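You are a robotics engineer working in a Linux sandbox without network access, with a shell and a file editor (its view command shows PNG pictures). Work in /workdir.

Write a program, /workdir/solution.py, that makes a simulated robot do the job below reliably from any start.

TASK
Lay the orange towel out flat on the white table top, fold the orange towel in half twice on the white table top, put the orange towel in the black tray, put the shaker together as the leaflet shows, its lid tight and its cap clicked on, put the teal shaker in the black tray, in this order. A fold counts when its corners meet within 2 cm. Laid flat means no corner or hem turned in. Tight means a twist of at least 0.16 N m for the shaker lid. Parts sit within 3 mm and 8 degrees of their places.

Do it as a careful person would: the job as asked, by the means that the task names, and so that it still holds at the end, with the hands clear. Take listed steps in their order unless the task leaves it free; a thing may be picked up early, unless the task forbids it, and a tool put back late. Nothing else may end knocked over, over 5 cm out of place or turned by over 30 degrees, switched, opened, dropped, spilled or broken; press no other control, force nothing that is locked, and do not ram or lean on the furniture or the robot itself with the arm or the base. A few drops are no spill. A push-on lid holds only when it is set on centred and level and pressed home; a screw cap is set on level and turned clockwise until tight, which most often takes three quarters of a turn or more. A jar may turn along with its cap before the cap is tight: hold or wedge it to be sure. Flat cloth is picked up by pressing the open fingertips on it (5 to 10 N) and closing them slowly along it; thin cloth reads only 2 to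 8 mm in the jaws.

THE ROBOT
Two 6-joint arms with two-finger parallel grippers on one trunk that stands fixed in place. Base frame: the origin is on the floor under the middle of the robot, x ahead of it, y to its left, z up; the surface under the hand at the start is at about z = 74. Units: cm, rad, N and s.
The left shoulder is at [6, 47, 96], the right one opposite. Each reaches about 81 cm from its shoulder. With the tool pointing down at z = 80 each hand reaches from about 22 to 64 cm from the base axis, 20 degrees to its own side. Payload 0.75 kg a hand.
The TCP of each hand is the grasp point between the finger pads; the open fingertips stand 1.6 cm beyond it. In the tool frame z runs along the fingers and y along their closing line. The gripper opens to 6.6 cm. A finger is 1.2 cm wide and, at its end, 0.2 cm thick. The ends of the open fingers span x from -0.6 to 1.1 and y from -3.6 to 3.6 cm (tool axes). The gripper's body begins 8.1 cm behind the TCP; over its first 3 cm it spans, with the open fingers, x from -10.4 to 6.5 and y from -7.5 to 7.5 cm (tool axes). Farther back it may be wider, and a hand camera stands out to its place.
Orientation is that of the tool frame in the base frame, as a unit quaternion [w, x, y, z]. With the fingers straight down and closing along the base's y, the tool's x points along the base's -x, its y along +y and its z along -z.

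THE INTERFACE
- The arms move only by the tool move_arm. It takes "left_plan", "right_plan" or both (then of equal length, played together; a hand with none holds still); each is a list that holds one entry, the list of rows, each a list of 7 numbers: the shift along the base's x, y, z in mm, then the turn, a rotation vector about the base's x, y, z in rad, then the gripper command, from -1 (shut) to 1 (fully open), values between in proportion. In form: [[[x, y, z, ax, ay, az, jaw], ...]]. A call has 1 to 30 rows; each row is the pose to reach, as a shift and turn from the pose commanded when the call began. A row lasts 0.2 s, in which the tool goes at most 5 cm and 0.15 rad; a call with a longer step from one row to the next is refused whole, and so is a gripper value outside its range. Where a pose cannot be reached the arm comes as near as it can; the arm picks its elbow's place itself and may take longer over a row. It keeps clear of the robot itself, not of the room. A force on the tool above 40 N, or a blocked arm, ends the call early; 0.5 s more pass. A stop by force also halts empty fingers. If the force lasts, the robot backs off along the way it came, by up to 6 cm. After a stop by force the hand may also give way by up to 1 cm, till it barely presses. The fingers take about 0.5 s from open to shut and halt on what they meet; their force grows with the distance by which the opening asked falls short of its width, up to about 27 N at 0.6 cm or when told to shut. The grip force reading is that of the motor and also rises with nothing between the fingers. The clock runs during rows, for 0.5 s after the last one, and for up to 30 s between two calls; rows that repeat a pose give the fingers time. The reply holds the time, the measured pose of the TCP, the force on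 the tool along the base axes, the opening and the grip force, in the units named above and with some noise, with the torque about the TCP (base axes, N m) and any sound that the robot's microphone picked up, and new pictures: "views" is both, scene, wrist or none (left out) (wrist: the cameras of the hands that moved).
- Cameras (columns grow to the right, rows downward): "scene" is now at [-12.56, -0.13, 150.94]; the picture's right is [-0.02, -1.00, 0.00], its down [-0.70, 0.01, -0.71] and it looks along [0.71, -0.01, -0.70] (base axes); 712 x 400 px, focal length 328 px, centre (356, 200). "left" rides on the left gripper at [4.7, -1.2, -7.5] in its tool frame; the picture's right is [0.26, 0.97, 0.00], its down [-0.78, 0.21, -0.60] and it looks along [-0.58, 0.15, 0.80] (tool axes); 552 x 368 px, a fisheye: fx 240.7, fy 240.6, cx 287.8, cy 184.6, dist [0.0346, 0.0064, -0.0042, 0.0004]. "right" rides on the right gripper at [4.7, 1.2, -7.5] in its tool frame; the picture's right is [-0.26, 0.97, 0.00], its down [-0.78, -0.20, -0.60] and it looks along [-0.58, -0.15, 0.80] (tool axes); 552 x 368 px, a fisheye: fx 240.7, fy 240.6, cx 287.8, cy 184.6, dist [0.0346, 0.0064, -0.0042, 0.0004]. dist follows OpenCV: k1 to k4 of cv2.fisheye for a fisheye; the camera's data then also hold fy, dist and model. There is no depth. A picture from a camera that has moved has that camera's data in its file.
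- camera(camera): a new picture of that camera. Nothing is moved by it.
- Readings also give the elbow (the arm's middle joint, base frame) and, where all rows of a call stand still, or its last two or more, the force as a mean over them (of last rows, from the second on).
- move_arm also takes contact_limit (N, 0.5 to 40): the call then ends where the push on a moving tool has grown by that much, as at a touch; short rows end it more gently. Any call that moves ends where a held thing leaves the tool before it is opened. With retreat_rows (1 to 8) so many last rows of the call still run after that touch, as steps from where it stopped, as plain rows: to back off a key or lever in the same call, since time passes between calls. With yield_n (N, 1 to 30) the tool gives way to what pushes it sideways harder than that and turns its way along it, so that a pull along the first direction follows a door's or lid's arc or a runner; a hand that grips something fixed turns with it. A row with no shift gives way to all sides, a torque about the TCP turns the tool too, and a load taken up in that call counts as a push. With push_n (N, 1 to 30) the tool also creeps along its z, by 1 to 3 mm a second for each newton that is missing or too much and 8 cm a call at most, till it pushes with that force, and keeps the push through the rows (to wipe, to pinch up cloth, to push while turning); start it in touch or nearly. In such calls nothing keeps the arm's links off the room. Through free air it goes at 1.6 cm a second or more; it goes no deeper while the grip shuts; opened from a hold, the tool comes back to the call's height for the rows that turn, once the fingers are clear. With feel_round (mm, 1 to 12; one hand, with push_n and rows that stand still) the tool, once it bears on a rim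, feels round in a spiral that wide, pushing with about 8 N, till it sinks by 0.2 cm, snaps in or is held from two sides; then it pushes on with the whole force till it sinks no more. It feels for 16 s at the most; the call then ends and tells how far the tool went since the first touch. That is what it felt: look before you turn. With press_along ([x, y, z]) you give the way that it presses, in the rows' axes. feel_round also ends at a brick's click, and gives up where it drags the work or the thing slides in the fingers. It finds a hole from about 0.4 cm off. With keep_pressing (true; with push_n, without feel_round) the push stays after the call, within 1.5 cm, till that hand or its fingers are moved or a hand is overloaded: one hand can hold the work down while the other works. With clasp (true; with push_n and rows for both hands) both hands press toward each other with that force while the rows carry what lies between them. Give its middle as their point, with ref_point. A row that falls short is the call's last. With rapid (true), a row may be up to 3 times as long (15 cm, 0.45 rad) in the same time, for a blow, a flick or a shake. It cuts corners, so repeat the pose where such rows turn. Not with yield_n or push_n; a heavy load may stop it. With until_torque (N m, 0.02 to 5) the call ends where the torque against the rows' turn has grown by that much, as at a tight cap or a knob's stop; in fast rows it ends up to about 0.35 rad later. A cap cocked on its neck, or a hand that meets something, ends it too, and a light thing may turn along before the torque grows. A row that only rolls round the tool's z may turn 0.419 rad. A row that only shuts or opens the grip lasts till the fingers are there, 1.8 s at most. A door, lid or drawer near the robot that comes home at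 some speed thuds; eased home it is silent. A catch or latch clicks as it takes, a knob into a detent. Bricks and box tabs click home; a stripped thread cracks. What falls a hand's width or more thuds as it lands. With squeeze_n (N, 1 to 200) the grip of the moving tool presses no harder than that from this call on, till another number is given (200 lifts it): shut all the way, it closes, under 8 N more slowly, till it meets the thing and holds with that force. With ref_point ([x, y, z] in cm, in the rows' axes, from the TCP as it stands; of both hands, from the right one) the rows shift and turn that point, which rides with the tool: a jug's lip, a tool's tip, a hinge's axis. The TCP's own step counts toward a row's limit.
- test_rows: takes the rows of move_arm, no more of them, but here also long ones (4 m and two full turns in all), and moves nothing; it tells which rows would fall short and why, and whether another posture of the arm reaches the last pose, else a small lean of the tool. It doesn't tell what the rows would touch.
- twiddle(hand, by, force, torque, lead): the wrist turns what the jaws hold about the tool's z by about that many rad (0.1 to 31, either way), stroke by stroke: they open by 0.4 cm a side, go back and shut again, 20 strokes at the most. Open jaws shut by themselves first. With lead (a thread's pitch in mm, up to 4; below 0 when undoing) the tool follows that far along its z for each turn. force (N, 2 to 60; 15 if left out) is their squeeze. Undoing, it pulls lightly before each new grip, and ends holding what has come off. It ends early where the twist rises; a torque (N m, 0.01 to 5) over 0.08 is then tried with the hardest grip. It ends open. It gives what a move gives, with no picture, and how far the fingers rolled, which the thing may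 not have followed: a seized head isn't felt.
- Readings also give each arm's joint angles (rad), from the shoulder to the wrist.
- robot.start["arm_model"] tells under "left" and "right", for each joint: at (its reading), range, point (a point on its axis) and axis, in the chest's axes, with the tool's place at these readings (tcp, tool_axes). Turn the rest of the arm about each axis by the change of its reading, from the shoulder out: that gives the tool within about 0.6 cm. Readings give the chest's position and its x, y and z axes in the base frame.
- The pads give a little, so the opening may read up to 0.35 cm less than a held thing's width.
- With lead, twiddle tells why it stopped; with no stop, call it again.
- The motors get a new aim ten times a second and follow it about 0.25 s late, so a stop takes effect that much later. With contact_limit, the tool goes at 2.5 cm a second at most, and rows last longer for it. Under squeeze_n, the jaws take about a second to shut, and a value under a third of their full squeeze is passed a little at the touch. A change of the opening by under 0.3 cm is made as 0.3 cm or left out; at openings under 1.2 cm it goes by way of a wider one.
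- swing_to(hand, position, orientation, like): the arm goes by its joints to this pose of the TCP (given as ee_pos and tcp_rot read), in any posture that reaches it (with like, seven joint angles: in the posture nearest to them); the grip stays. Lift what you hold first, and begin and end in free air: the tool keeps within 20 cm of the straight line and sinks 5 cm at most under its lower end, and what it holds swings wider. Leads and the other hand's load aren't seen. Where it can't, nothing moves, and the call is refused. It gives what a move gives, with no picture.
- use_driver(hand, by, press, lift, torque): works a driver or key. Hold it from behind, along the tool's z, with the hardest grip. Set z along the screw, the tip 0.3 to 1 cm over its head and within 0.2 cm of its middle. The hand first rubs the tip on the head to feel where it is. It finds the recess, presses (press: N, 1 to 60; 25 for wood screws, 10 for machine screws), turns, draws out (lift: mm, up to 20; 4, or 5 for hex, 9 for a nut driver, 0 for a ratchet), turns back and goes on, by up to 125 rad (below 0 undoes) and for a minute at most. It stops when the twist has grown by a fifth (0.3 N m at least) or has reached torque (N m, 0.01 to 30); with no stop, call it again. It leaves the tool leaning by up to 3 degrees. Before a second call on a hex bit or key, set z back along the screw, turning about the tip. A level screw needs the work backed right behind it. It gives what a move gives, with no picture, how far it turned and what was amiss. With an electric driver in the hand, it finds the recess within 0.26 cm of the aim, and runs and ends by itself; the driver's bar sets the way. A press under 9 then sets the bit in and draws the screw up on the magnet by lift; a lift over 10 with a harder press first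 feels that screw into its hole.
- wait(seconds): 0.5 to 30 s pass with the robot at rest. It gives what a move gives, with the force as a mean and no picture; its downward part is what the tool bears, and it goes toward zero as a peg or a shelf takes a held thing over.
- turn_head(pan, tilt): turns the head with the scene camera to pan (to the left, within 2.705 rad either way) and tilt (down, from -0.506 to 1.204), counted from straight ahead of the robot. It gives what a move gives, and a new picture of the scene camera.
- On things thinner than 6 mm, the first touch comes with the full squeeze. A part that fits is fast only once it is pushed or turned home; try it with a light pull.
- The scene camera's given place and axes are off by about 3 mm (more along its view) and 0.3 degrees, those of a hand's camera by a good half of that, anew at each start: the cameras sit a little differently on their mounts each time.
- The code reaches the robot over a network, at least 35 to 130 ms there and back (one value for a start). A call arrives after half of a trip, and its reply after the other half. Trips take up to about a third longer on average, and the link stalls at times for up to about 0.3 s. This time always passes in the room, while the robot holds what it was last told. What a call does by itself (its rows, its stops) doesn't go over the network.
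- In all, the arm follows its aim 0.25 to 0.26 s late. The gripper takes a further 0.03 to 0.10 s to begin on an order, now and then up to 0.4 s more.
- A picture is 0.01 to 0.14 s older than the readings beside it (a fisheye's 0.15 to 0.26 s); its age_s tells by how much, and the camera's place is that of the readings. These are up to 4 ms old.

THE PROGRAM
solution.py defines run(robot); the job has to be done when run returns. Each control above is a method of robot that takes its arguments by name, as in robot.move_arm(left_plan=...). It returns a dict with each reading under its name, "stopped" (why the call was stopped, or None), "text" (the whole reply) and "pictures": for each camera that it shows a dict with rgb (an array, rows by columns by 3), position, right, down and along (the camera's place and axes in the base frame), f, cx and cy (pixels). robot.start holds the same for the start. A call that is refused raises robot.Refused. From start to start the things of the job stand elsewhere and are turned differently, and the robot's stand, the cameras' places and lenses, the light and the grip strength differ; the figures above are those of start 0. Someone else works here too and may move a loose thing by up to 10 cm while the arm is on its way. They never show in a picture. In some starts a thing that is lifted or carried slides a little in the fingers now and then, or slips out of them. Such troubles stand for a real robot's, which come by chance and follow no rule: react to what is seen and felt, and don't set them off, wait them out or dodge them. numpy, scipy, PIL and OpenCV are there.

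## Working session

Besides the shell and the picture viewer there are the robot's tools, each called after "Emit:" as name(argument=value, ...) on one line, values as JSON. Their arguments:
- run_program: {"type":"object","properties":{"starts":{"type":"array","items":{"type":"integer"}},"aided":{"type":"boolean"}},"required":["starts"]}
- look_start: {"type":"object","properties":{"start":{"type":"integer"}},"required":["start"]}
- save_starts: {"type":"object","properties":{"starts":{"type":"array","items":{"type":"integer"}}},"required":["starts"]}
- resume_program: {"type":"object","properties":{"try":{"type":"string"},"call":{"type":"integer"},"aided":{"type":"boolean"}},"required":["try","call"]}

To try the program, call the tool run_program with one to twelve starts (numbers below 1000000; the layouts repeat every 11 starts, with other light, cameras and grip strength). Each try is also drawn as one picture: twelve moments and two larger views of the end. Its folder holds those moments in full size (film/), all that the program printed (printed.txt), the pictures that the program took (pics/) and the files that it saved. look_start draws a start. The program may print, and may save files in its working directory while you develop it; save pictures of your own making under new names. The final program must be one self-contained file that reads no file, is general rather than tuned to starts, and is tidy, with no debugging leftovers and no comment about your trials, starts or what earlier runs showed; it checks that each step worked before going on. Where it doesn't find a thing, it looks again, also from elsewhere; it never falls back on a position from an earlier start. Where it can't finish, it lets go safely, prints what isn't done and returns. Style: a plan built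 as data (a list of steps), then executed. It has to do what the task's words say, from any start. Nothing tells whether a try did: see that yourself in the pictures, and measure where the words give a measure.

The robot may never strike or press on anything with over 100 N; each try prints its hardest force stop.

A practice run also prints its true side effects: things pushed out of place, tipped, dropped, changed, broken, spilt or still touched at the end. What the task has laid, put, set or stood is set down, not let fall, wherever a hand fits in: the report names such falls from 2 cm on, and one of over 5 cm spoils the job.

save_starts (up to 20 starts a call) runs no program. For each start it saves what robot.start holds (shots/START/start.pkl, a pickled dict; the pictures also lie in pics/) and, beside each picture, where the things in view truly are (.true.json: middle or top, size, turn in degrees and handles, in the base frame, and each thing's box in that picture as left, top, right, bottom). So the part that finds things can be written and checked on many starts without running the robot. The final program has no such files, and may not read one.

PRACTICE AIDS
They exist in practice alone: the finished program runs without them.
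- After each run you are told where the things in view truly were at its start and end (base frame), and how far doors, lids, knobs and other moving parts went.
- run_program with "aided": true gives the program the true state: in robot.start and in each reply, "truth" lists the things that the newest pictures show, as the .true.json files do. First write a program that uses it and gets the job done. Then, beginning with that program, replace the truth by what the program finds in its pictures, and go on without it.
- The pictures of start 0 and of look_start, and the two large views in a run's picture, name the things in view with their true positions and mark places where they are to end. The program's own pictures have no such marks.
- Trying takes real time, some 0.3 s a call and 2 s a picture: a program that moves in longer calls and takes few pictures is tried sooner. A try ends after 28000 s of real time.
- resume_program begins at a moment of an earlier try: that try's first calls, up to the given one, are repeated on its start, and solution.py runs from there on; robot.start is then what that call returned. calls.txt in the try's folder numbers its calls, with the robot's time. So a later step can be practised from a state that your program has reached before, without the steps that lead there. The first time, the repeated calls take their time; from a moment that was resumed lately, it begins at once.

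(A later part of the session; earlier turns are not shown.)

```bash
cd /workdir; cat src/g_cloth.py
```

```text
# ---------------------------------------------------------------- handling the towel

# So many layers are pinched at an edge: from this opening, so far in, with this pin, and these rolls at first and last.
EDGE_PINCHES = {1: (3.6, 2.0, 1.1, 8.0, 8.0), 2: (4.8, 4.1, 2.7, 10.0, 18.0), 3: (5.0, 2.5, 1.5, 15.0, 20.0)}


class Pinch:
    """How a hand takes hold of cloth: where its fingertips meet, and from which opening.

    At an edge one finger rests on the cloth. The hand shifts by `pin` as it closes, so that this
    finger stays put, and it rolls, so that the other one sweeps along the table and under all layers.
    """

    def __init__(self, spot, R, opening, pin, rolls=(0.0, 0.0), layers=1):
        self.spot, self.R, self.opening, self.pin, self.rolls, self.layers = spot, R, opening, pin, rolls, layers

    def pose(self, up=0.0, share=0.0):
        """The hand with its fingertips so far above what they touch, and closed by this share."""
        opening = (1 - share) * self.opening
        R = turn(np.cross(self.pin, UP), np.interp(share, (0, 0.6), self.rolls)) @ self.R
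        p = self.spot - (1 - share) * self.pin - R @ TIPS
        stack = max(0.8 * CLOTH * (self.layers - 1 + (self.layers == 3)) - opening * abs(R[2, 1]), 0.0)
        return p + (TABLE + stack + up - lowest_tip(p, R, opening)) * UP, R

    def fits(self, bench, arm):
        points = hand_points(*self.pose(), self.opening)
        off_tray = bench.off_tray(points[points[:, 2] < TABLE + 3])
        return (bench.room(points).min() > 0.5 and (off_tray.min() > 0.6 or off_tray.max() < -1.8)
                and all(arm.reaches(*self.pose(*stage), 0.6) for stage in ((-0.6, 0.6), (-0.6, 0), (7, 0), (2.5, 1))))


def corner_pinches(bench, arm, corner):
    """The ways for this hand to take the corner, each with its cost; the hand keeps off the leaflet at the back."""
    outward, zone = arm.outward(corner.point), bench.zone()
    for off in range(-180, 180, 15) if norm((corner.point - arm.kin.shoulder)[:2]) < 72 else ():
        yaw = bearing(corner.inward) + off
        swing = abs(wrap(yaw - outward))
        closing = heading(yaw + 90) * np.sign(heading(yaw + 90) @ corner.inward)
        edgewise = min(1.0, 1.42 * closing @ corner.inward)
        for lean in range(0, 37 if swing < 40 else 13, 4) if swing < 150 else ():
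            pinch = Pinch(corner.point + (1.8 + 0.7 * edgewise) * corner.inward,
                          tool(yaw, lean, yaw + 180 * (swing > 90)), 5.5 - 1.9 * edgewise, 1.2 * edgewise * closing)
            points = hand_points(*pinch.pose(), pinch.opening) - zone
            overhang = max((points[:, 0] - 0.3 * points[:, 2]).max() - TOWEL[1] - 2.5, 0)
            yield (0.01 * lean + 0.001 * (swing + abs(off)) + 0.3 * (off % 45 > 0) + 0.3 * edgewise + 0.1 * overhang,
                   pinch)


def corner_pinch(bench, arm, corner):
    """The best way for this hand to take the corner; None if there is none."""
    options = sorted(corner_pinches(bench, arm, corner), key=lambda option: option[0])
    return next((pinch for _, pinch in options if pinch.fits(bench, arm)), None)


def edge_pinch(bench, arm, edge, inward, along, layers=1, rolling=(1.0, 0.5, 0.0)):
    """A pinch across the edge at this spot, the hand leant `along` it as the reach asks; None if there is none."""
    opening, inset, pin, *rolls = EDGE_PINCHES[layers]
    pinches = (Pinch(edge + inset * inward, tool(bearing(along), lean), opening, pin * inward, share * np.array(rolls), layers)
               for share in rolling for lean in range(0, 31, 3))
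    return next((pinch for pinch in pinches if pinch.fits(bench, arm)), None)


def hem_pinch(bench, arm, corner, inward, **options):
    """A pinch across the long hem, just beside this hand's corner of it; None if there is none."""
    along = np.cross(UP, inward) * -arm.sign * np.sign(inward[0])
    return edge_pinch(bench, arm, corner.point + ASIDE * along, inward, along, **options)


def has_cloth(arm):
    return 0.1 < arm.opening < 3.0


def pinch_up(job, pinches):
    """Press the open fingertips on the cloth, close them slowly and lift."""
    rig = job.rig
    for arm, pinch in pinches.items():
        rig.move(arm, *pinch.pose(1.5), opening=pinch.opening)
    rig.follow({arm: [pinch.pose(1.5)] for arm, pinch in pinches.items()})
    rig.follow({arm: [pinch.pose(-0.6)] for arm, pinch in pinches.items()}, speed=2, free=False)
    for _ in range(3):
        shut = min(1 - arm.opening / pinch.opening for arm, pinch in pinches.items())
        shares = np.minimum(1, np.arange(max(shut, 0) + 0.1, 1.25, 0.1))
        if rig.send({arm: (arm.aims([(*pinch.pose(-0.6, share), None) for share in shares]),
                           [jaw_for(pinch.opening * (1 - share)) for share in shares])
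                     for arm, pinch in pinches.items()}, free=False, squeeze_n=200):
            break
    rig.follow({arm: [(arm.p + 2.5 * UP, arm.R)] for arm in pinches}, speed=5)


def take(job, corners, pinch_at, layers=1):
    """Pinch the towel at these corners, {arm: corner}, aiming anew from close by; give the corners as seen there.

    A hand that misses tries again.
    """
    def pinches(outlines):
        options = {arm: corners[arm] and pinch_at(arm, corners[arm], outline) for arm, outline in outlines.items()}
        if not all(options.values()):
            raise Trouble("a corner of the towel cannot be got at")
        return options

    corners, empty = dict(corners), list(corners)
    for _ in range(3):
        for arm, pinch in pinches(dict.fromkeys(empty)).items():
            job.bench.go(arm, *pinch.pose(6.0), opening=FULL_OPENING)
        outlines = {arm: Outline(job.bench, job.rig.look(arm), Grid.around(corners[arm].point, 12), layers * CLOTH)
                    for arm in empty}
        corners.update({arm: outline.tip(-corners[arm].inward, corners[arm].point) for arm, outline in outlines.items()})
        pinch_up(job, pinches(outlines))
        for arm in empty:
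            job.twists[arm] = wrap(bearing(-arm.R[:, 0]) - bearing(corners[arm].inward))
        empty = [arm for arm in empty if not has_cloth(arm)]
        if not empty:
            return corners
    raise Trouble("a corner of the towel was missed")


def take_corners(job, corners):
    take(job, corners, lambda arm, corner, _: corner_pinch(job.bench, arm, corner))


def take_hem(job, corners, inward, **options):
    corners = take(job, corners, lambda arm, corner, _: hem_pinch(job.bench, arm, corner, inward, **options))
    job.twists = {arm: -45 * arm.sign for arm in corners}
    return corners


def open_on_cloth(job, arms, opening, onward):
    """Open slowly, the lower finger keeping its height."""
    shares = np.arange(1, 7) / 6
    job.rig.send({arm: (arm.aims([(arm.p + share * (opening / 2 * abs(arm.R[2, 1]) * UP + 0.5 * onward), arm.R, None)
                                  for share in shares]), [jaw_for(share * opening) for share in shares])
                  for arm in arms})


def let_go(job, arms, onward=np.zeros(3)):
    """Open, slip out from under the hem and rise."""
    open_on_cloth(job, arms, 4.5, onward)
    job.rig.follow({arm: [arm.reaching(arm.tips + out * onward + up * UP, arm.R) for out, up in ((2.0, 1), (2.5, 6))]
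                    for arm in arms}, speed=4)


def tow(job, routes, speed=8.0):
    """Move hands that hold cloth."""
    if not job.rig.follow(routes, speed=speed) or not all(has_cloth(arm) for arm in routes):
        raise Trouble("the towel slipped from the fingers")


def slide(job, spots, shift, height):
    """Press the open fingertips down to this height at these spots, {arm: spot}, and draw the towel along as it lies."""
    yaw = wrap(bearing(shift), 180)

    def poses(share, up):
        return {arm: [arm.touching(at(spot + share * shift, TABLE + up), yaw)] for arm, spot in spots.items()}

    for arm, (pose,) in poses(0, 6.0).items():
        job.bench.go(arm, *pose, opening=5.5)
    job.rig.follow(poses(0, height + 2.0))
    for share in (0, 1):
        job.rig.follow(poses(share, height), speed=2.5, free=False)
    job.rig.follow(poses(1, 6.0), speed=4)


def survey(job, height=CLOTH):
    """The towel's outline with the free hands out of the picture."""
    job.bench.park()
    return Outline(job.bench, job.rig.scene(), WORK, height)


# ---------------------------------------------------------------- spreading the towel

def zone_point(bench, x, y, z):
    """A point counted from the middle of the near edge of the towel's stretch."""
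    return bench.zone() + [x, TOWEL[0] / 2 + y, z]


def true_corners(outline, flaw=1.2):
    return sorted((corner for corner in outline.corners() if corner.flaw < flaw), key=lambda corner: corner.flaw)


def trail(job, arm):
    """Hang the towel from one hand and trail its lowest point, always a corner, onto the table; give that."""
    side = arm.sign
    hang, way = at((job.bench.zone()[0] + 7, -13 * side), TABLE), heading(70 * side)

    def over(along, up):
        return arm.touching(hang + along * way + up * UP)

    first = at(arm.tips + 4 * side * heading(90), max(arm.tips[2] + 12, TABLE + 14))
    tow(job, {arm: [arm.touching(first), over(22, 46), over(12, 57), over(0, 57)]}, speed=11)
    job.rig.call("wait", seconds=1.5)
    spots, cloth, _ = hanging(job.rig.scene(), arm.tips, heading(bearing(hang)))
    length = np.clip(arm.tips[2] - spots[cloth][:, 2].min(initial=arm.tips[2]), 30, 52)
    tow(job, {arm: [over(0, length + 1), over(12, length - 4), over(32, length - 19)]})
    return Outline(job.bench, job.rig.scene()).tip(-way)


def tow_abreast(job, places, span, way, speed=8.0):
    """Move both hands through (x, z, lean), each turned as its corner will lie: the cloth between (0) or beyond (1)."""
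    routes = {arm: [] for arm in job.rig.arms}
    for arm, (x, z, *lean) in itertools.product(routes, places):
        point = zone_point(job.bench, x, arm.sign * span / 2, z)
        swing = wrap(job.twists[arm] - arm.sign * (90 - 45 * way) - arm.outward(point))
        routes[arm].append(arm.touching(point, arm.outward(point) + np.clip(swing, -150, 150), *lean))
    tow(job, routes, speed)


def stretch(job, way):
    """Lift the towel with both hands and part them until it is taut; give how far apart they then are."""
    left, right = job.rig.arms
    tow(job, {arm: [(arm.p + max(TABLE + 9 - arm.tips[2], 0) * UP, arm.R)] for arm in job.rig.arms})
    apart = norm((left.tips - right.tips)[:2])
    for span in (26.0, 29.0, 32.0, 35.0, 37.5, 39.5, 41.0, 42.5, 44.0, 46.5, 49.0, 51.0, 52.5):
        if span > min(apart - 3, 37):
            tow_abreast(job, [(18, 31.5)], span, way)
            apart = norm(left.tips - right.tips)
            if apart < span - 0.9:
                break
    return apart


def lay_tips(job):
    """Trail the two corners that hang from the taut diagonal onto the table, the nearer one on top.

    That corner ends a long hem from the farther hand, so the other hand lets go to take it.
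    """
    left, right = job.rig.arms
    middle, span = (left.tips + right.tips) / 2, norm(left.tips - right.tips) - 0.5
    job.rig.call("wait", seconds=1.5)
    arm = left if front_flap(job.rig.scene(), middle) > 0 else right
    tow_abreast(job, [(-3.0, 30.0)], span, 0)
    job.rig.call("wait", seconds=1.0)
    tow_abreast(job, [(-2.5, 25.0), (7.0, 20.5), (20.0, 13.5)], span, 0)
    tow(job, {arm: [arm.touching(zone_point(job.bench, 27.0, 18.0 * arm.sign, 2.5), -90 * arm.sign)]}, speed=6)
    let_go(job, [arm])
    return {arm: survey(job).tip(heading(180 - 25 * arm.sign))}


def lay(job, lean):
    """Draw the held hem taut, touch the lower one down and draw the held one on over it, toward the robot."""
    span = stretch(job, 1) - 0.3
    if not TOWEL[0] - 9 < span < TOWEL[0] + 1:
        raise Trouble("the hands do not hold a long hem")
    inside = max((TOWEL[0] - span) / 2, 1.0)
    length, end = TOWEL[1] - inside, inside - 0.8 + 0.04 * lean
    touch = end + length + 3.0
    tow_abreast(job, [(touch + 4, length + 4)], span, 1, speed=7)
    job.rig.call("wait", seconds=1.5)
    tow_abreast(job, [(touch + 4, length + 2), (touch - 9, length - 4), (end + 4, 2.8, lean), (end, 1.0, lean)], span, 1)
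    let_go(job, job.rig.arms, heading(180) * (lean > 0))


def hold_diagonal(job, outline):
    """Get two opposite corners into the hands and draw the towel taut between them."""
    rig, bench = job.rig, job.bench
    corners = true_corners(outline, 2.0) + [outline.tip(heading(way)) for way in range(0, 360, 30)]
    options = sorted(((corner.flaw + cost + 0.3 * (arm is rig.left), arm, corner, pinch) for arm in rig.arms
                      for corner in corners if corner for cost, pinch in corner_pinches(bench, arm, corner)),
                     key=lambda option: option[0])
    arm, corner = next(((arm, corner) for _, arm, corner, pinch in options if pinch.fits(bench, arm)), (None, None))
    if arm is None:
        raise Trouble("no edge of the towel can be got at")
    take_corners(job, {arm: corner})
    for _ in range(3):
        other = rig.other(arm)
        take_corners(job, {other: trail(job, arm)})
        if stretch(job, 0) > np.hypot(*TOWEL) - 4.5:
            return
        tow_abreast(job, [(14, 31.5)], 24, 0)
        rig.grip([arm], 4.5, rows=6)
        bench.park(arm)
        arm = other
    raise Trouble("no opposite corners of the towel came to hand")


def clean_hems(job, outline):
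    """The long hems that can be taken as the towel lies, the near one first: (corners, the way inward)."""
    corners = outline.four_corners()
    for a, b, way in ((corners[0], corners[3], 1), (corners[1], corners[2], -1)):
        if a and b and TOWEL[0] - 2.1 < norm(a.point - b.point) < TOWEL[0] + 1.2 and a.point[1] > b.point[1] + 35:
            ends, inward = dict(zip(job.rig.arms, (a, b))), way * np.cross(unit(a.point - b.point), UP)
            if all(hem_pinch(job.bench, arm, corner, inward) for arm, corner in ends.items()):
                yield ends, inward


def spread(job):
    """Get the ends of a long hem into the hands and lay the towel down from them."""
    outline, relaid = survey(job), job.relaid
    box, hem = outline.rectangle(), next(clean_hems(job, outline), None)
    job.relaid += 1
    if relaid < 3 and hem and outline.area > 900:
        take_hem(job, *hem)
    elif relaid < 1 and measures(box, (13.0, 19.0), (41.0, 48.0)):       # folded once: upright hands take the upper layer
        take_hem(job, dict(zip(job.rig.arms, corners_of(box)[::3])), axes_of(box)[0], rolling=[0.0])
    else:
        job.relaid = 0
        hold_diagonal(job, outline)
        take_corners(job, lay_tips(job))
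    lay(job, 25 if job.relaid else 0)


def corners_of(box):
    return [Corner(point, unit([box[k - 1] - point, box[k - 3] - point]), 0.0) for k, point in enumerate(box)]


def sides(box):
    return np.linalg.norm(box - np.roll(box, -1, 0), axis=1)


def axes_of(box):
    """The ways ahead and to the left along the towel."""
    across = unit(box[0] + box[1] - box[2] - box[3])
    return np.cross(across, UP), across


def measures(box, depth, length):
    """Whether there is an oblong, and its sides lie within these limits."""
    return box is not None and all(low < side < high for side, (low, high) in zip(sides(box), [depth, length] * 2))


def is_flat(job):
    outline = survey(job)
    box = outline.box()
    return (measures(box, (28.0, 30.5), (42.9, 45.8)) and outline.area > 1250
            and job.bench.off_zone(box).max() < 3.5 and job.bench.inset_at(box).min() > 0.5)


def drop_cloth(job):
    """Lower whatever cloth the hands hold onto the table and let it go."""
    arms = [arm for arm in job.rig.arms if has_cloth(arm)]
    high = [arm for arm in arms if arm.tips[2] > TABLE + 6]
    if high:
        job.rig.follow({arm: [arm.touching(zone_point(job.bench, x, 12 * arm.sign * (len(arms) - 1), z))
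                              for x, z in ((22, min(arm.tips[2] - TABLE, 25)), (6, 3))] for arm in high}, speed=8)
    if arms:
        let_go(job, arms)


# ---------------------------------------------------------------- folding the towel

SKEW = 1.25               # the first fold's upper layer lies this far left, as the second fold takes up less of it
ASIDE = 1.5
SIDE = 6.0
LEAD = 12.0
SPREAD1, PULL2, DRIFT2, GOAL2 = 0.15, 12.7, -0.5, 26.5
SLACK = {1: 1.0, 2: 1.7}


class Flap:
    """The part of the towel that a hand turns over onto a corner."""

    def __init__(self, arm, corner, onward, inward, aside, half, layers, leans):
        self.arm, self.corner, self.layers = arm, corner, layers
        self.onward, self.inward = onward, inward       # the way the flap goes, and along its hem from the corner
        self.aside, self.half = aside, half             # from the corner to the fingers, and to the fold
        self.leans = leans                              # of the hand: over the fold, halfway down, at the end
        self.radius = half - 5.4 + 0.4 * layers         # from the fold to the fingertips, too short at first

    def pose(self, along, up, lean):
        point = self.corner + self.aside * self.inward + (along - self.half) * self.onward + up * UP
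        return self.arm.touching(point, bearing(self.inward), lean, bearing(-self.onward))

    def swung(self, angle, lean):
        return self.pose(*self.radius * heading(angle)[:2], lean)

    def rising(self):
        arc = ((155, 0.0), (130, 0.0), (110, 0.5), (90, 1.0))[self.layers - 1:]
        return [self.swung(angle, share * self.leans[0]) for angle, share in arc]

    def halfway(self):
        return [self.swung(48, self.leans[1])]

    def falling(self):
        return [self.swung(24, (self.leans[1] + self.leans[2]) / 2 if self.layers == 1 else 0.8 * self.leans[2])]

    def landing(self):
        slack = SLACK[self.layers]
        return [self.pose(self.radius + min(slack, 1.4 * self.layers - 1.3), 0.6 + 0.8 * self.layers, self.leans[2]),
                self.pose(self.radius + slack, 0.6 + 0.8 * self.layers, self.leans[2])]

    def smoothing(self):
        """The open hand goes on, and its rear finger strokes the curled end down."""
        up = 0.1 + 1.3 * self.layers
        return [self.pose(max(self.half - 1.0, self.radius + SLACK[self.layers] + 0.7), up + 0.7, 0.5 * self.leans[2]),
                self.pose(self.half + 1.0, up, 0), self.pose(self.half + 2.4, up, 0), self.pose(self.half + 2.6, 7.0, 0)]

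    def excess(self, bench, view):
        """Find the corner anew, and tell by how much the part that lies still exceeds a half; None if that is not seen."""
        grid = Grid.around(self.corner - 0.5 * self.half * self.onward, 0.5 * self.half + 9)
        corner = Outline(bench, view, grid, self.layers * CLOTH).tip(unit(self.onward - self.inward), self.corner)
        fold = Outline(bench, view, grid, 2 * self.layers * CLOTH).tip(unit(-self.onward - 0.5 * self.inward),
                                                                       self.corner - self.half * self.onward)
        if corner is None or fold is None:
            return None
        self.corner = corner.point
        return (corner.point - fold.point) @ self.onward - self.half


def lay_flaps(job, flaps):
    tow(job, {flap.arm: flap.falling() + flap.landing() for flap in flaps}, speed=5)
    open_on_cloth(job, [flap.arm for flap in flaps], 3.0 + 0.5 * flaps[0].layers, flaps[0].onward)
    job.rig.follow({flap.arm: flap.smoothing() for flap in flaps}, speed=4)


def seen_box(job, layers):
    outline = survey(job, layers * CLOTH)
    box = outline.box() if layers == 1 else outline.rectangle()
    if box is None:
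        raise Trouble("the towel's corners are not to be made out")
    return box


def fold_lengthwise(job):
    """Both hands take the far corners and lay them on the near ones."""
    rig, box = job.rig, seen_box(job, 1)
    ahead, across = axes_of(box)
    job.relaid = 0
    taken = take_hem(job, dict(zip(rig.arms, corners_of(box)[1:3])), -ahead)
    outline, flaps = Outline(job.bench, rig.scene()), []
    for arm, point in zip(rig.arms, box[::3]):
        corner, inward = outline.tip(unit(arm.sign * across - ahead), point), -arm.sign * across
        aside = (arm.tips - taken[arm].point) @ inward - arm.sign * SKEW - SPREAD1
        flaps.append(Flap(arm, corner.point if corner else point, -ahead, inward, aside, 14.5, 1, (0, 14, 28)))
    tow(job, {flap.arm: flap.rising() for flap in flaps}, speed=6)
    for flap in flaps:
        flap.radius = 8.25 + 1.1 * np.clip(flap.excess(job.bench, rig.look(flap.arm)) or 2.5, 0.5, 4.2)
    for _ in range(4):
        tow(job, {flap.arm: flap.halfway() for flap in flaps}, speed=5)
        excesses = [flap.excess(job.bench, rig.look(flap.arm)) or 0.0 for flap in flaps]
        if max(excesses) < 0.7:
            break
        for flap, excess in zip(flaps, excesses):
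            flap.radius = min(flap.radius + min(1.2 * excess, 1.5) * (excess > 0.7), 13.4)
    lay_flaps(job, flaps)


def is_strip(job):
    return measures(survey(job, 2 * CLOTH).rectangle(), (13.4, 15.3), (42.5, 46.3))


def take_end(job, corner, ahead, inward, side, layers):
    """Pinch all layers of an end of the folded towel, so far from its near corner; give that corner as seen there."""
    def pinch_at(arm, corner, outline):
        middle = corner.point + side * ahead
        edge = outline and outline.edge(middle, -inward)
        return edge_pinch(job.bench, arm, middle if edge is None else edge, inward, ahead, layers)

    arm = job.rig.right
    corner = take(job, {arm: corner}, pinch_at, layers)[arm]
    if layers == 2 and arm.opening < 0.38:
        raise Trouble("not all layers of the towel came to hand")
    return corner


def fold_crosswise(job):
    """The right hand takes the strip's end, draws the other end well within its reach, and lays the one on the other."""
    rig, arm, box = job.rig, job.rig.right, seen_box(job, 2)
    if box[:, 0].min() < job.bench.near - 1.5:
        spots = [corner.point + 5.5 * corner.inward for corner in corners_of(box)[1:3]]
        slide(job, dict(zip(rig.arms, spots)), (job.bench.near - box[:, 0].min()) * heading(0), 0.5)
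        box = seen_box(job, 2)
    ahead, across = axes_of(box)
    taken = take_end(job, corners_of(box)[3], ahead, across, SIDE, 2)
    start, aside = at(arm.tips, TABLE), (arm.tips - taken.point) @ ahead + DRIFT2
    goal = max(job.bench.tray_edge(TOWEL[1] / 2) + GOAL2, -7.0)
    tow(job, {arm: [arm.touching(start - back * across + up * UP, bearing(ahead))
                    for back, up in ((1, 6), (7, 10), (start[1] - goal + 35.3, 12))]}, speed=6)
    corner = Outline(job.bench, rig.scene(), WORK, 2 * CLOTH).tip(
        unit(across - ahead), box[0] + (goal - box[0][1]) * across)
    if corner is None:
        raise Trouble("the left end of the towel is not to be seen")
    flap = Flap(arm, corner.point, across, ahead, aside, 22.0, 2, (55, 55, 18))
    tow(job, {arm: flap.rising()}, speed=6)
    flap.radius = PULL2 + np.clip(flap.excess(job.bench, rig.scene()) or 5.3, 3.8, 6.8)
    for stage in (flap.halfway, flap.falling):
        tow(job, {arm: stage()}, speed=5)
        flap.excess(job.bench, rig.scene())
    lay_flaps(job, [flap])


def is_folded(job):
    return measures(survey(job, 3 * CLOTH).rectangle(), (13.4, 16.3), (20.5, 23.5))


def trailing(start, way, goal, goal_way, lead=12.0):
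    """Places and headings for a hand that trails the folded towel round a bend."""
    first, last = start - lead * way, goal - lead * goal_way
    knots = np.array([first, first + 13 * way, last - 7 * goal_way, last])
    t = np.linspace(0, 1, 11)[:, None]
    ways = unit(np.hstack([(1 - t) ** 2, 2 * t * (1 - t), t ** 2]) @ np.diff(knots, axis=0))
    return np.hstack([(1 - t) ** 3, 3 * t * (1 - t) ** 2, 3 * t ** 2 * (1 - t), t ** 3]) @ knots + lead * ways, ways


def stow_towel(job):
    """Trail the folded towel by its last fold over the tray's rim, so that its layers stay as they lie."""
    rig, bench, arm, box = job.rig, job.bench, job.rig.right, seen_box(job, 3)
    bench.follow_tray(rig.scene())
    ahead, across = axes_of(box)
    take_end(job, corners_of(box)[3], ahead, across, 7.3, 3)
    bench.follow_tray(rig.scene())
    (middle, along), start = bench.tray, at(arm.tips, TABLE)
    goal = middle + 10.5 * heading(along)
    points, ways = trailing(start + 1.5 * across, -across, goal, heading(along), LEAD)
    heights = np.minimum(7.5, 2.8 + 2.2 * np.arange(len(points))[::-1])
    tow(job, {arm: [arm.touching(point + up * UP, bearing(way) + 90, 20, bearing(-way))
                    for point, way, up in zip(points, ways, heights)]}, speed=5)
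    let_go(job, [arm], 0.7 * heading(along))
    tw(job, 'trailed')
    push_back(job)


def seen_in_tray(job):
    job.bench.park()
    scene = job.rig.scene()
    job.bench.follow_tray(scene)
    return Outline(job.bench, scene, WORK, TRAY_FLOOR + 3 * CLOTH)


def push_back(job):
    """Slide the towel to the near end of the tray, so that the far end is left to the shaker."""
    points = seen_in_tray(job).points
    if len(points) == 0:
        raise Trouble("the towel is not to be seen")
    middle, axes = job.bench.tray[0], turn(UP, job.bench.tray[1])
    own = (points - middle) @ axes
    tail = own[own[:, 0] < own[:, 0].min() + 7]
    end = np.array([own[:, 0].min(), (tail[:, 1].min() + tail[:, 1].max()) / 2, 0.0])
    shift = [3.2 - TRAY[0] / 2, 0.0, 0.0] - end
    if shift[0] < -1.5:
        slide(job, {job.rig.right: middle + axes @ (end + [4.5, 0.0, 0.0])}, axes @ shift, TRAY_FLOOR + 1.1)


def towel_in_tray(job):
    outline = seen_in_tray(job)
    return 270 < outline.area < 420 and job.bench.off_tray(outline.points).max() < 0.5
```

```bash
cd /workdir; cat src/f_towel.py
```

```text
# ---------------------------------------------------------------- seeing the towel

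CLOTH = 0.45              # the thickness of the towel
WORK = Grid((22, 80), (-62, 42), 0.2)


class Corner:
    """A square corner of the towel's outline, with the two hems that leave it."""

    def __init__(self, point, hems, flaw):
        self.point, self.hems, self.flaw = point, hems, flaw
        self.inward = unit(hems[0] + hems[1])


def line_through(points):
    middle = points.mean(0)
    way = np.linalg.eigh((points - middle).T @ (points - middle))[1][:, -1]
    return middle, way, float(np.sqrt((np.cross(points - middle, way) ** 2).sum(1).mean()))


def crossing(a, a_way, b, b_way):
    return a + a_way * np.cross(b - a, b_way)[2] / np.cross(a_way, b_way)[2]


class Outline:
    """The towel's silhouette in one view, as if it all lay at one height."""

    def __init__(self, bench, view, grid=WORK, height=CLOTH):
        labels, z = labelled(view), TABLE + height
        self.grid = grid
        orange = (grid.seen(view, labels == ORANGE, z) > 0.5).astype(np.uint8)
        warmth = cv2.GaussianBlur(grid.seen(view, view.rgb @ [1.0, 0.0, -1.0], z), (0, 0), 1.0)
        warmer = 2 * warmth > cv2.dilate(warmth, disc(5)) + cv2.erode(warmth, disc(5))
        self.cells = ndimage.binary_fill_holes(largest(
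            cv2.erode(orange, disc(1)) | cv2.dilate(orange, disc(2)) & warmer))
        self.area = self.cells.sum() * grid.step ** 2
        self.points, self.true = np.zeros((0, 3)), np.zeros(0, bool)
        if self.area > 10:
            cells = self.cells.astype(np.uint8)
            self.points = grid.place(cv2.findContours(cells, cv2.RETR_EXTERNAL, cv2.CHAIN_APPROX_NONE)[0][0][:, 0])
            on_table, on_tray = (grid.seen(view, cv2.erode(np.isin(labels, hiding, invert=True).astype(np.uint8), disc(3)), z)
                                 for hiding in ((BLACK, TEAL, HIDDEN), (TEAL, HIDDEN)))
            in_sight = np.where(bench.off_tray(grid.points) < 1.5, on_tray, on_table)
            self.true = grid.value(np.pad(in_sight[2:-2, 2:-2], 2), self.points) > 0.9

    def corners(self, hem=4.5):
        """The square corners whose two hems run straight over open table."""
        count, span = len(self.points), int(hem / self.grid.step / 1.1)
        if count < 4 * span:
            return []
        before, after = (unit(np.roll(self.points, k, 0) - self.points) for k in (span, -span))
        sharp = (before * after).sum(1) - 9 * (np.cross(before, after)[:, 2] > 0)
        found = []
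        for k in np.nonzero((sharp == ndimage.maximum_filter1d(sharp, span, mode="wrap")) & (sharp > -0.6))[0]:
            stretches = [(k + way * np.arange(span // 5, span)) % count for way in (-1, 1)]
            if min(self.true[s].mean() for s in stretches) < 0.6:
                continue
            (a, a_way, a_rough), (b, b_way, b_rough) = (line_through(self.points[s[self.true[s]]]) for s in stretches)
            if abs(a_way @ b_way) > 0.55:
                continue
            point = crossing(a, a_way, b, b_way)
            hems = unit([a - point, b - point])
            blunt = np.linalg.norm(self.points - point, axis=1).min()
            flaw = 1.5 * abs(hems[0] @ hems[1]) + 3 * max(a_rough, b_rough) + 0.7 * blunt
            if all(norm(point - other.point) > 2 for other in found):
                found.append(Corner(point, hems, flaw))
        return found

    def tip(self, way, near=None):
        """The spot of the outline that sticks out farthest this way, taken as a corner; None if none is seen."""
        points = self.points[self.true]
        if near is not None:
            points = points[np.linalg.norm(points - near, axis=1) < 7]
        if len(points) < 10:
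            return None
        point = points[np.argmax(points @ way)]
        square = [corner for corner in self.corners() if norm(corner.point - point) < 2 and corner.flaw < 1.2]
        if square:
            return square[0]
        cloth = self.grid.points[self.cells]
        inward = bearing((cloth[np.linalg.norm(cloth - point, axis=1) < 5] - point).mean(0))
        return Corner(point, [heading(inward - 45), heading(inward + 45)], 2.0)

    def edge(self, point, way):
        """Where the outline ends this way, on the line through this point; None if that is not seen."""
        points = self.points[self.true] - at(point, TABLE)
        along = points @ way
        along = along[(abs(np.cross(points, way)[:, 2]) < 1.2) & (abs(along) < 4)]
        return at(point, TABLE) + np.percentile(along, 80) * way if len(along) > 4 else None

    def rectangle(self):
        """The four-sided figure that fits the outline, near left corner first, then clockwise from above."""
        if self.area < 100:
            return None
        box = self.grid.place(cv2.boxPoints(cv2.minAreaRect(cv2.findNonZero(self.cells.astype(np.uint8)))))
        middle = box.mean(0)
        box = np.array(sorted(box, key=lambda p: -(bearing(p - middle) - 179) % 360))
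        points = self.points[self.true]
        for band in (2.0, 0.8):
            lines = []
            for a, b in zip(box, np.roll(box, -1, 0)):
                along, off = (points - a) @ unit(b - a), abs(np.cross(points - a, unit(b - a))[:, 2])
                near = points[(off < band) & (along > 1) & (along < norm(b - a) - 1)]
                lines.append(line_through(near)[:2] if len(near) > 15 else (a, unit(b - a)))
            box = np.array([crossing(*lines[k - 1], *lines[k]) for k in range(4)])
        return box

    def four_corners(self):
        """The corners of that figure as the outline itself shows them; None where it shows no square one."""
        box, corners = self.rectangle(), self.corners()
        return [min((corner for corner in corners if norm(corner.point - point) < 4 and corner.flaw < 1.2),
                    key=lambda corner: corner.flaw, default=None) for point in box] if box is not None else [None] * 4

    def box(self):
        """The places of the four corners, or None unless all are seen."""
        corners = self.four_corners()
        return np.array([corner.point for corner in corners]) if all(corners) else None


def hanging(scene, point, facing):
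    """The towel where it hangs in the upright plane through this point: spots, which are cloth, their brightness."""
    across, up = np.meshgrid(np.arange(-24, 24, 0.2), np.arange(TABLE - point[2] - 4, 0, 0.2))
    spots = point + across[..., None] * np.cross(UP, facing) + up[..., None] * UP
    pixels = scene.project(spots)
    cloth = scene.sample(largest(labelled(scene) == ORANGE).astype(np.float32), pixels) > 0.5
    return spots, cloth, np.log(scene.sample(scene.rgb[..., 0].astype(np.float32), pixels) + 1)


def front_flap(scene, middle):
    """To which side (+1 left, -1 right) the front one of the two flaps under the taut diagonal hangs.

    The front flap's hem runs on as a line beyond the notch between the two tips.
    """
    _, cloth, light = hanging(scene, middle, heading(0))
    low = np.where(cloth.any(0), cloth.argmax(0), len(cloth))
    half = len(low) // 2
    tips = np.array([np.argmin(low[:half]), half + np.argmin(low[half:])])
    notch = tips[0] + np.argmax(low[tips[0]:tips[1] + 1])
    if low[notch] - low[tips].max() < 10:
        return 1 if np.argmin(low) > half else -1
    rise, run = np.gradient(cv2.GaussianBlur(light, (0, 0), 1.0))
    inside = cv2.erode(cloth.astype(np.uint8), disc(4))

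    def line(way, offset):
        (dx, dy, _), steps = heading(way), np.arange(8, 45)
        cells = [low[notch] + steps * dy + offset * dx, notch + steps * dx - offset * dy]
        return abs(ndimage.map_coordinates((rise * dx - run * dy) * inside, cells, order=1).mean())

    strengths = [max(line(bearing([notch - tip, low[notch] - low[tip]]) + off, offset)
                     for off in range(-12, 13, 2) for offset in range(-3, 4)) for tip in tips]
    return 1 if strengths[1] > strengths[0] else -1
```

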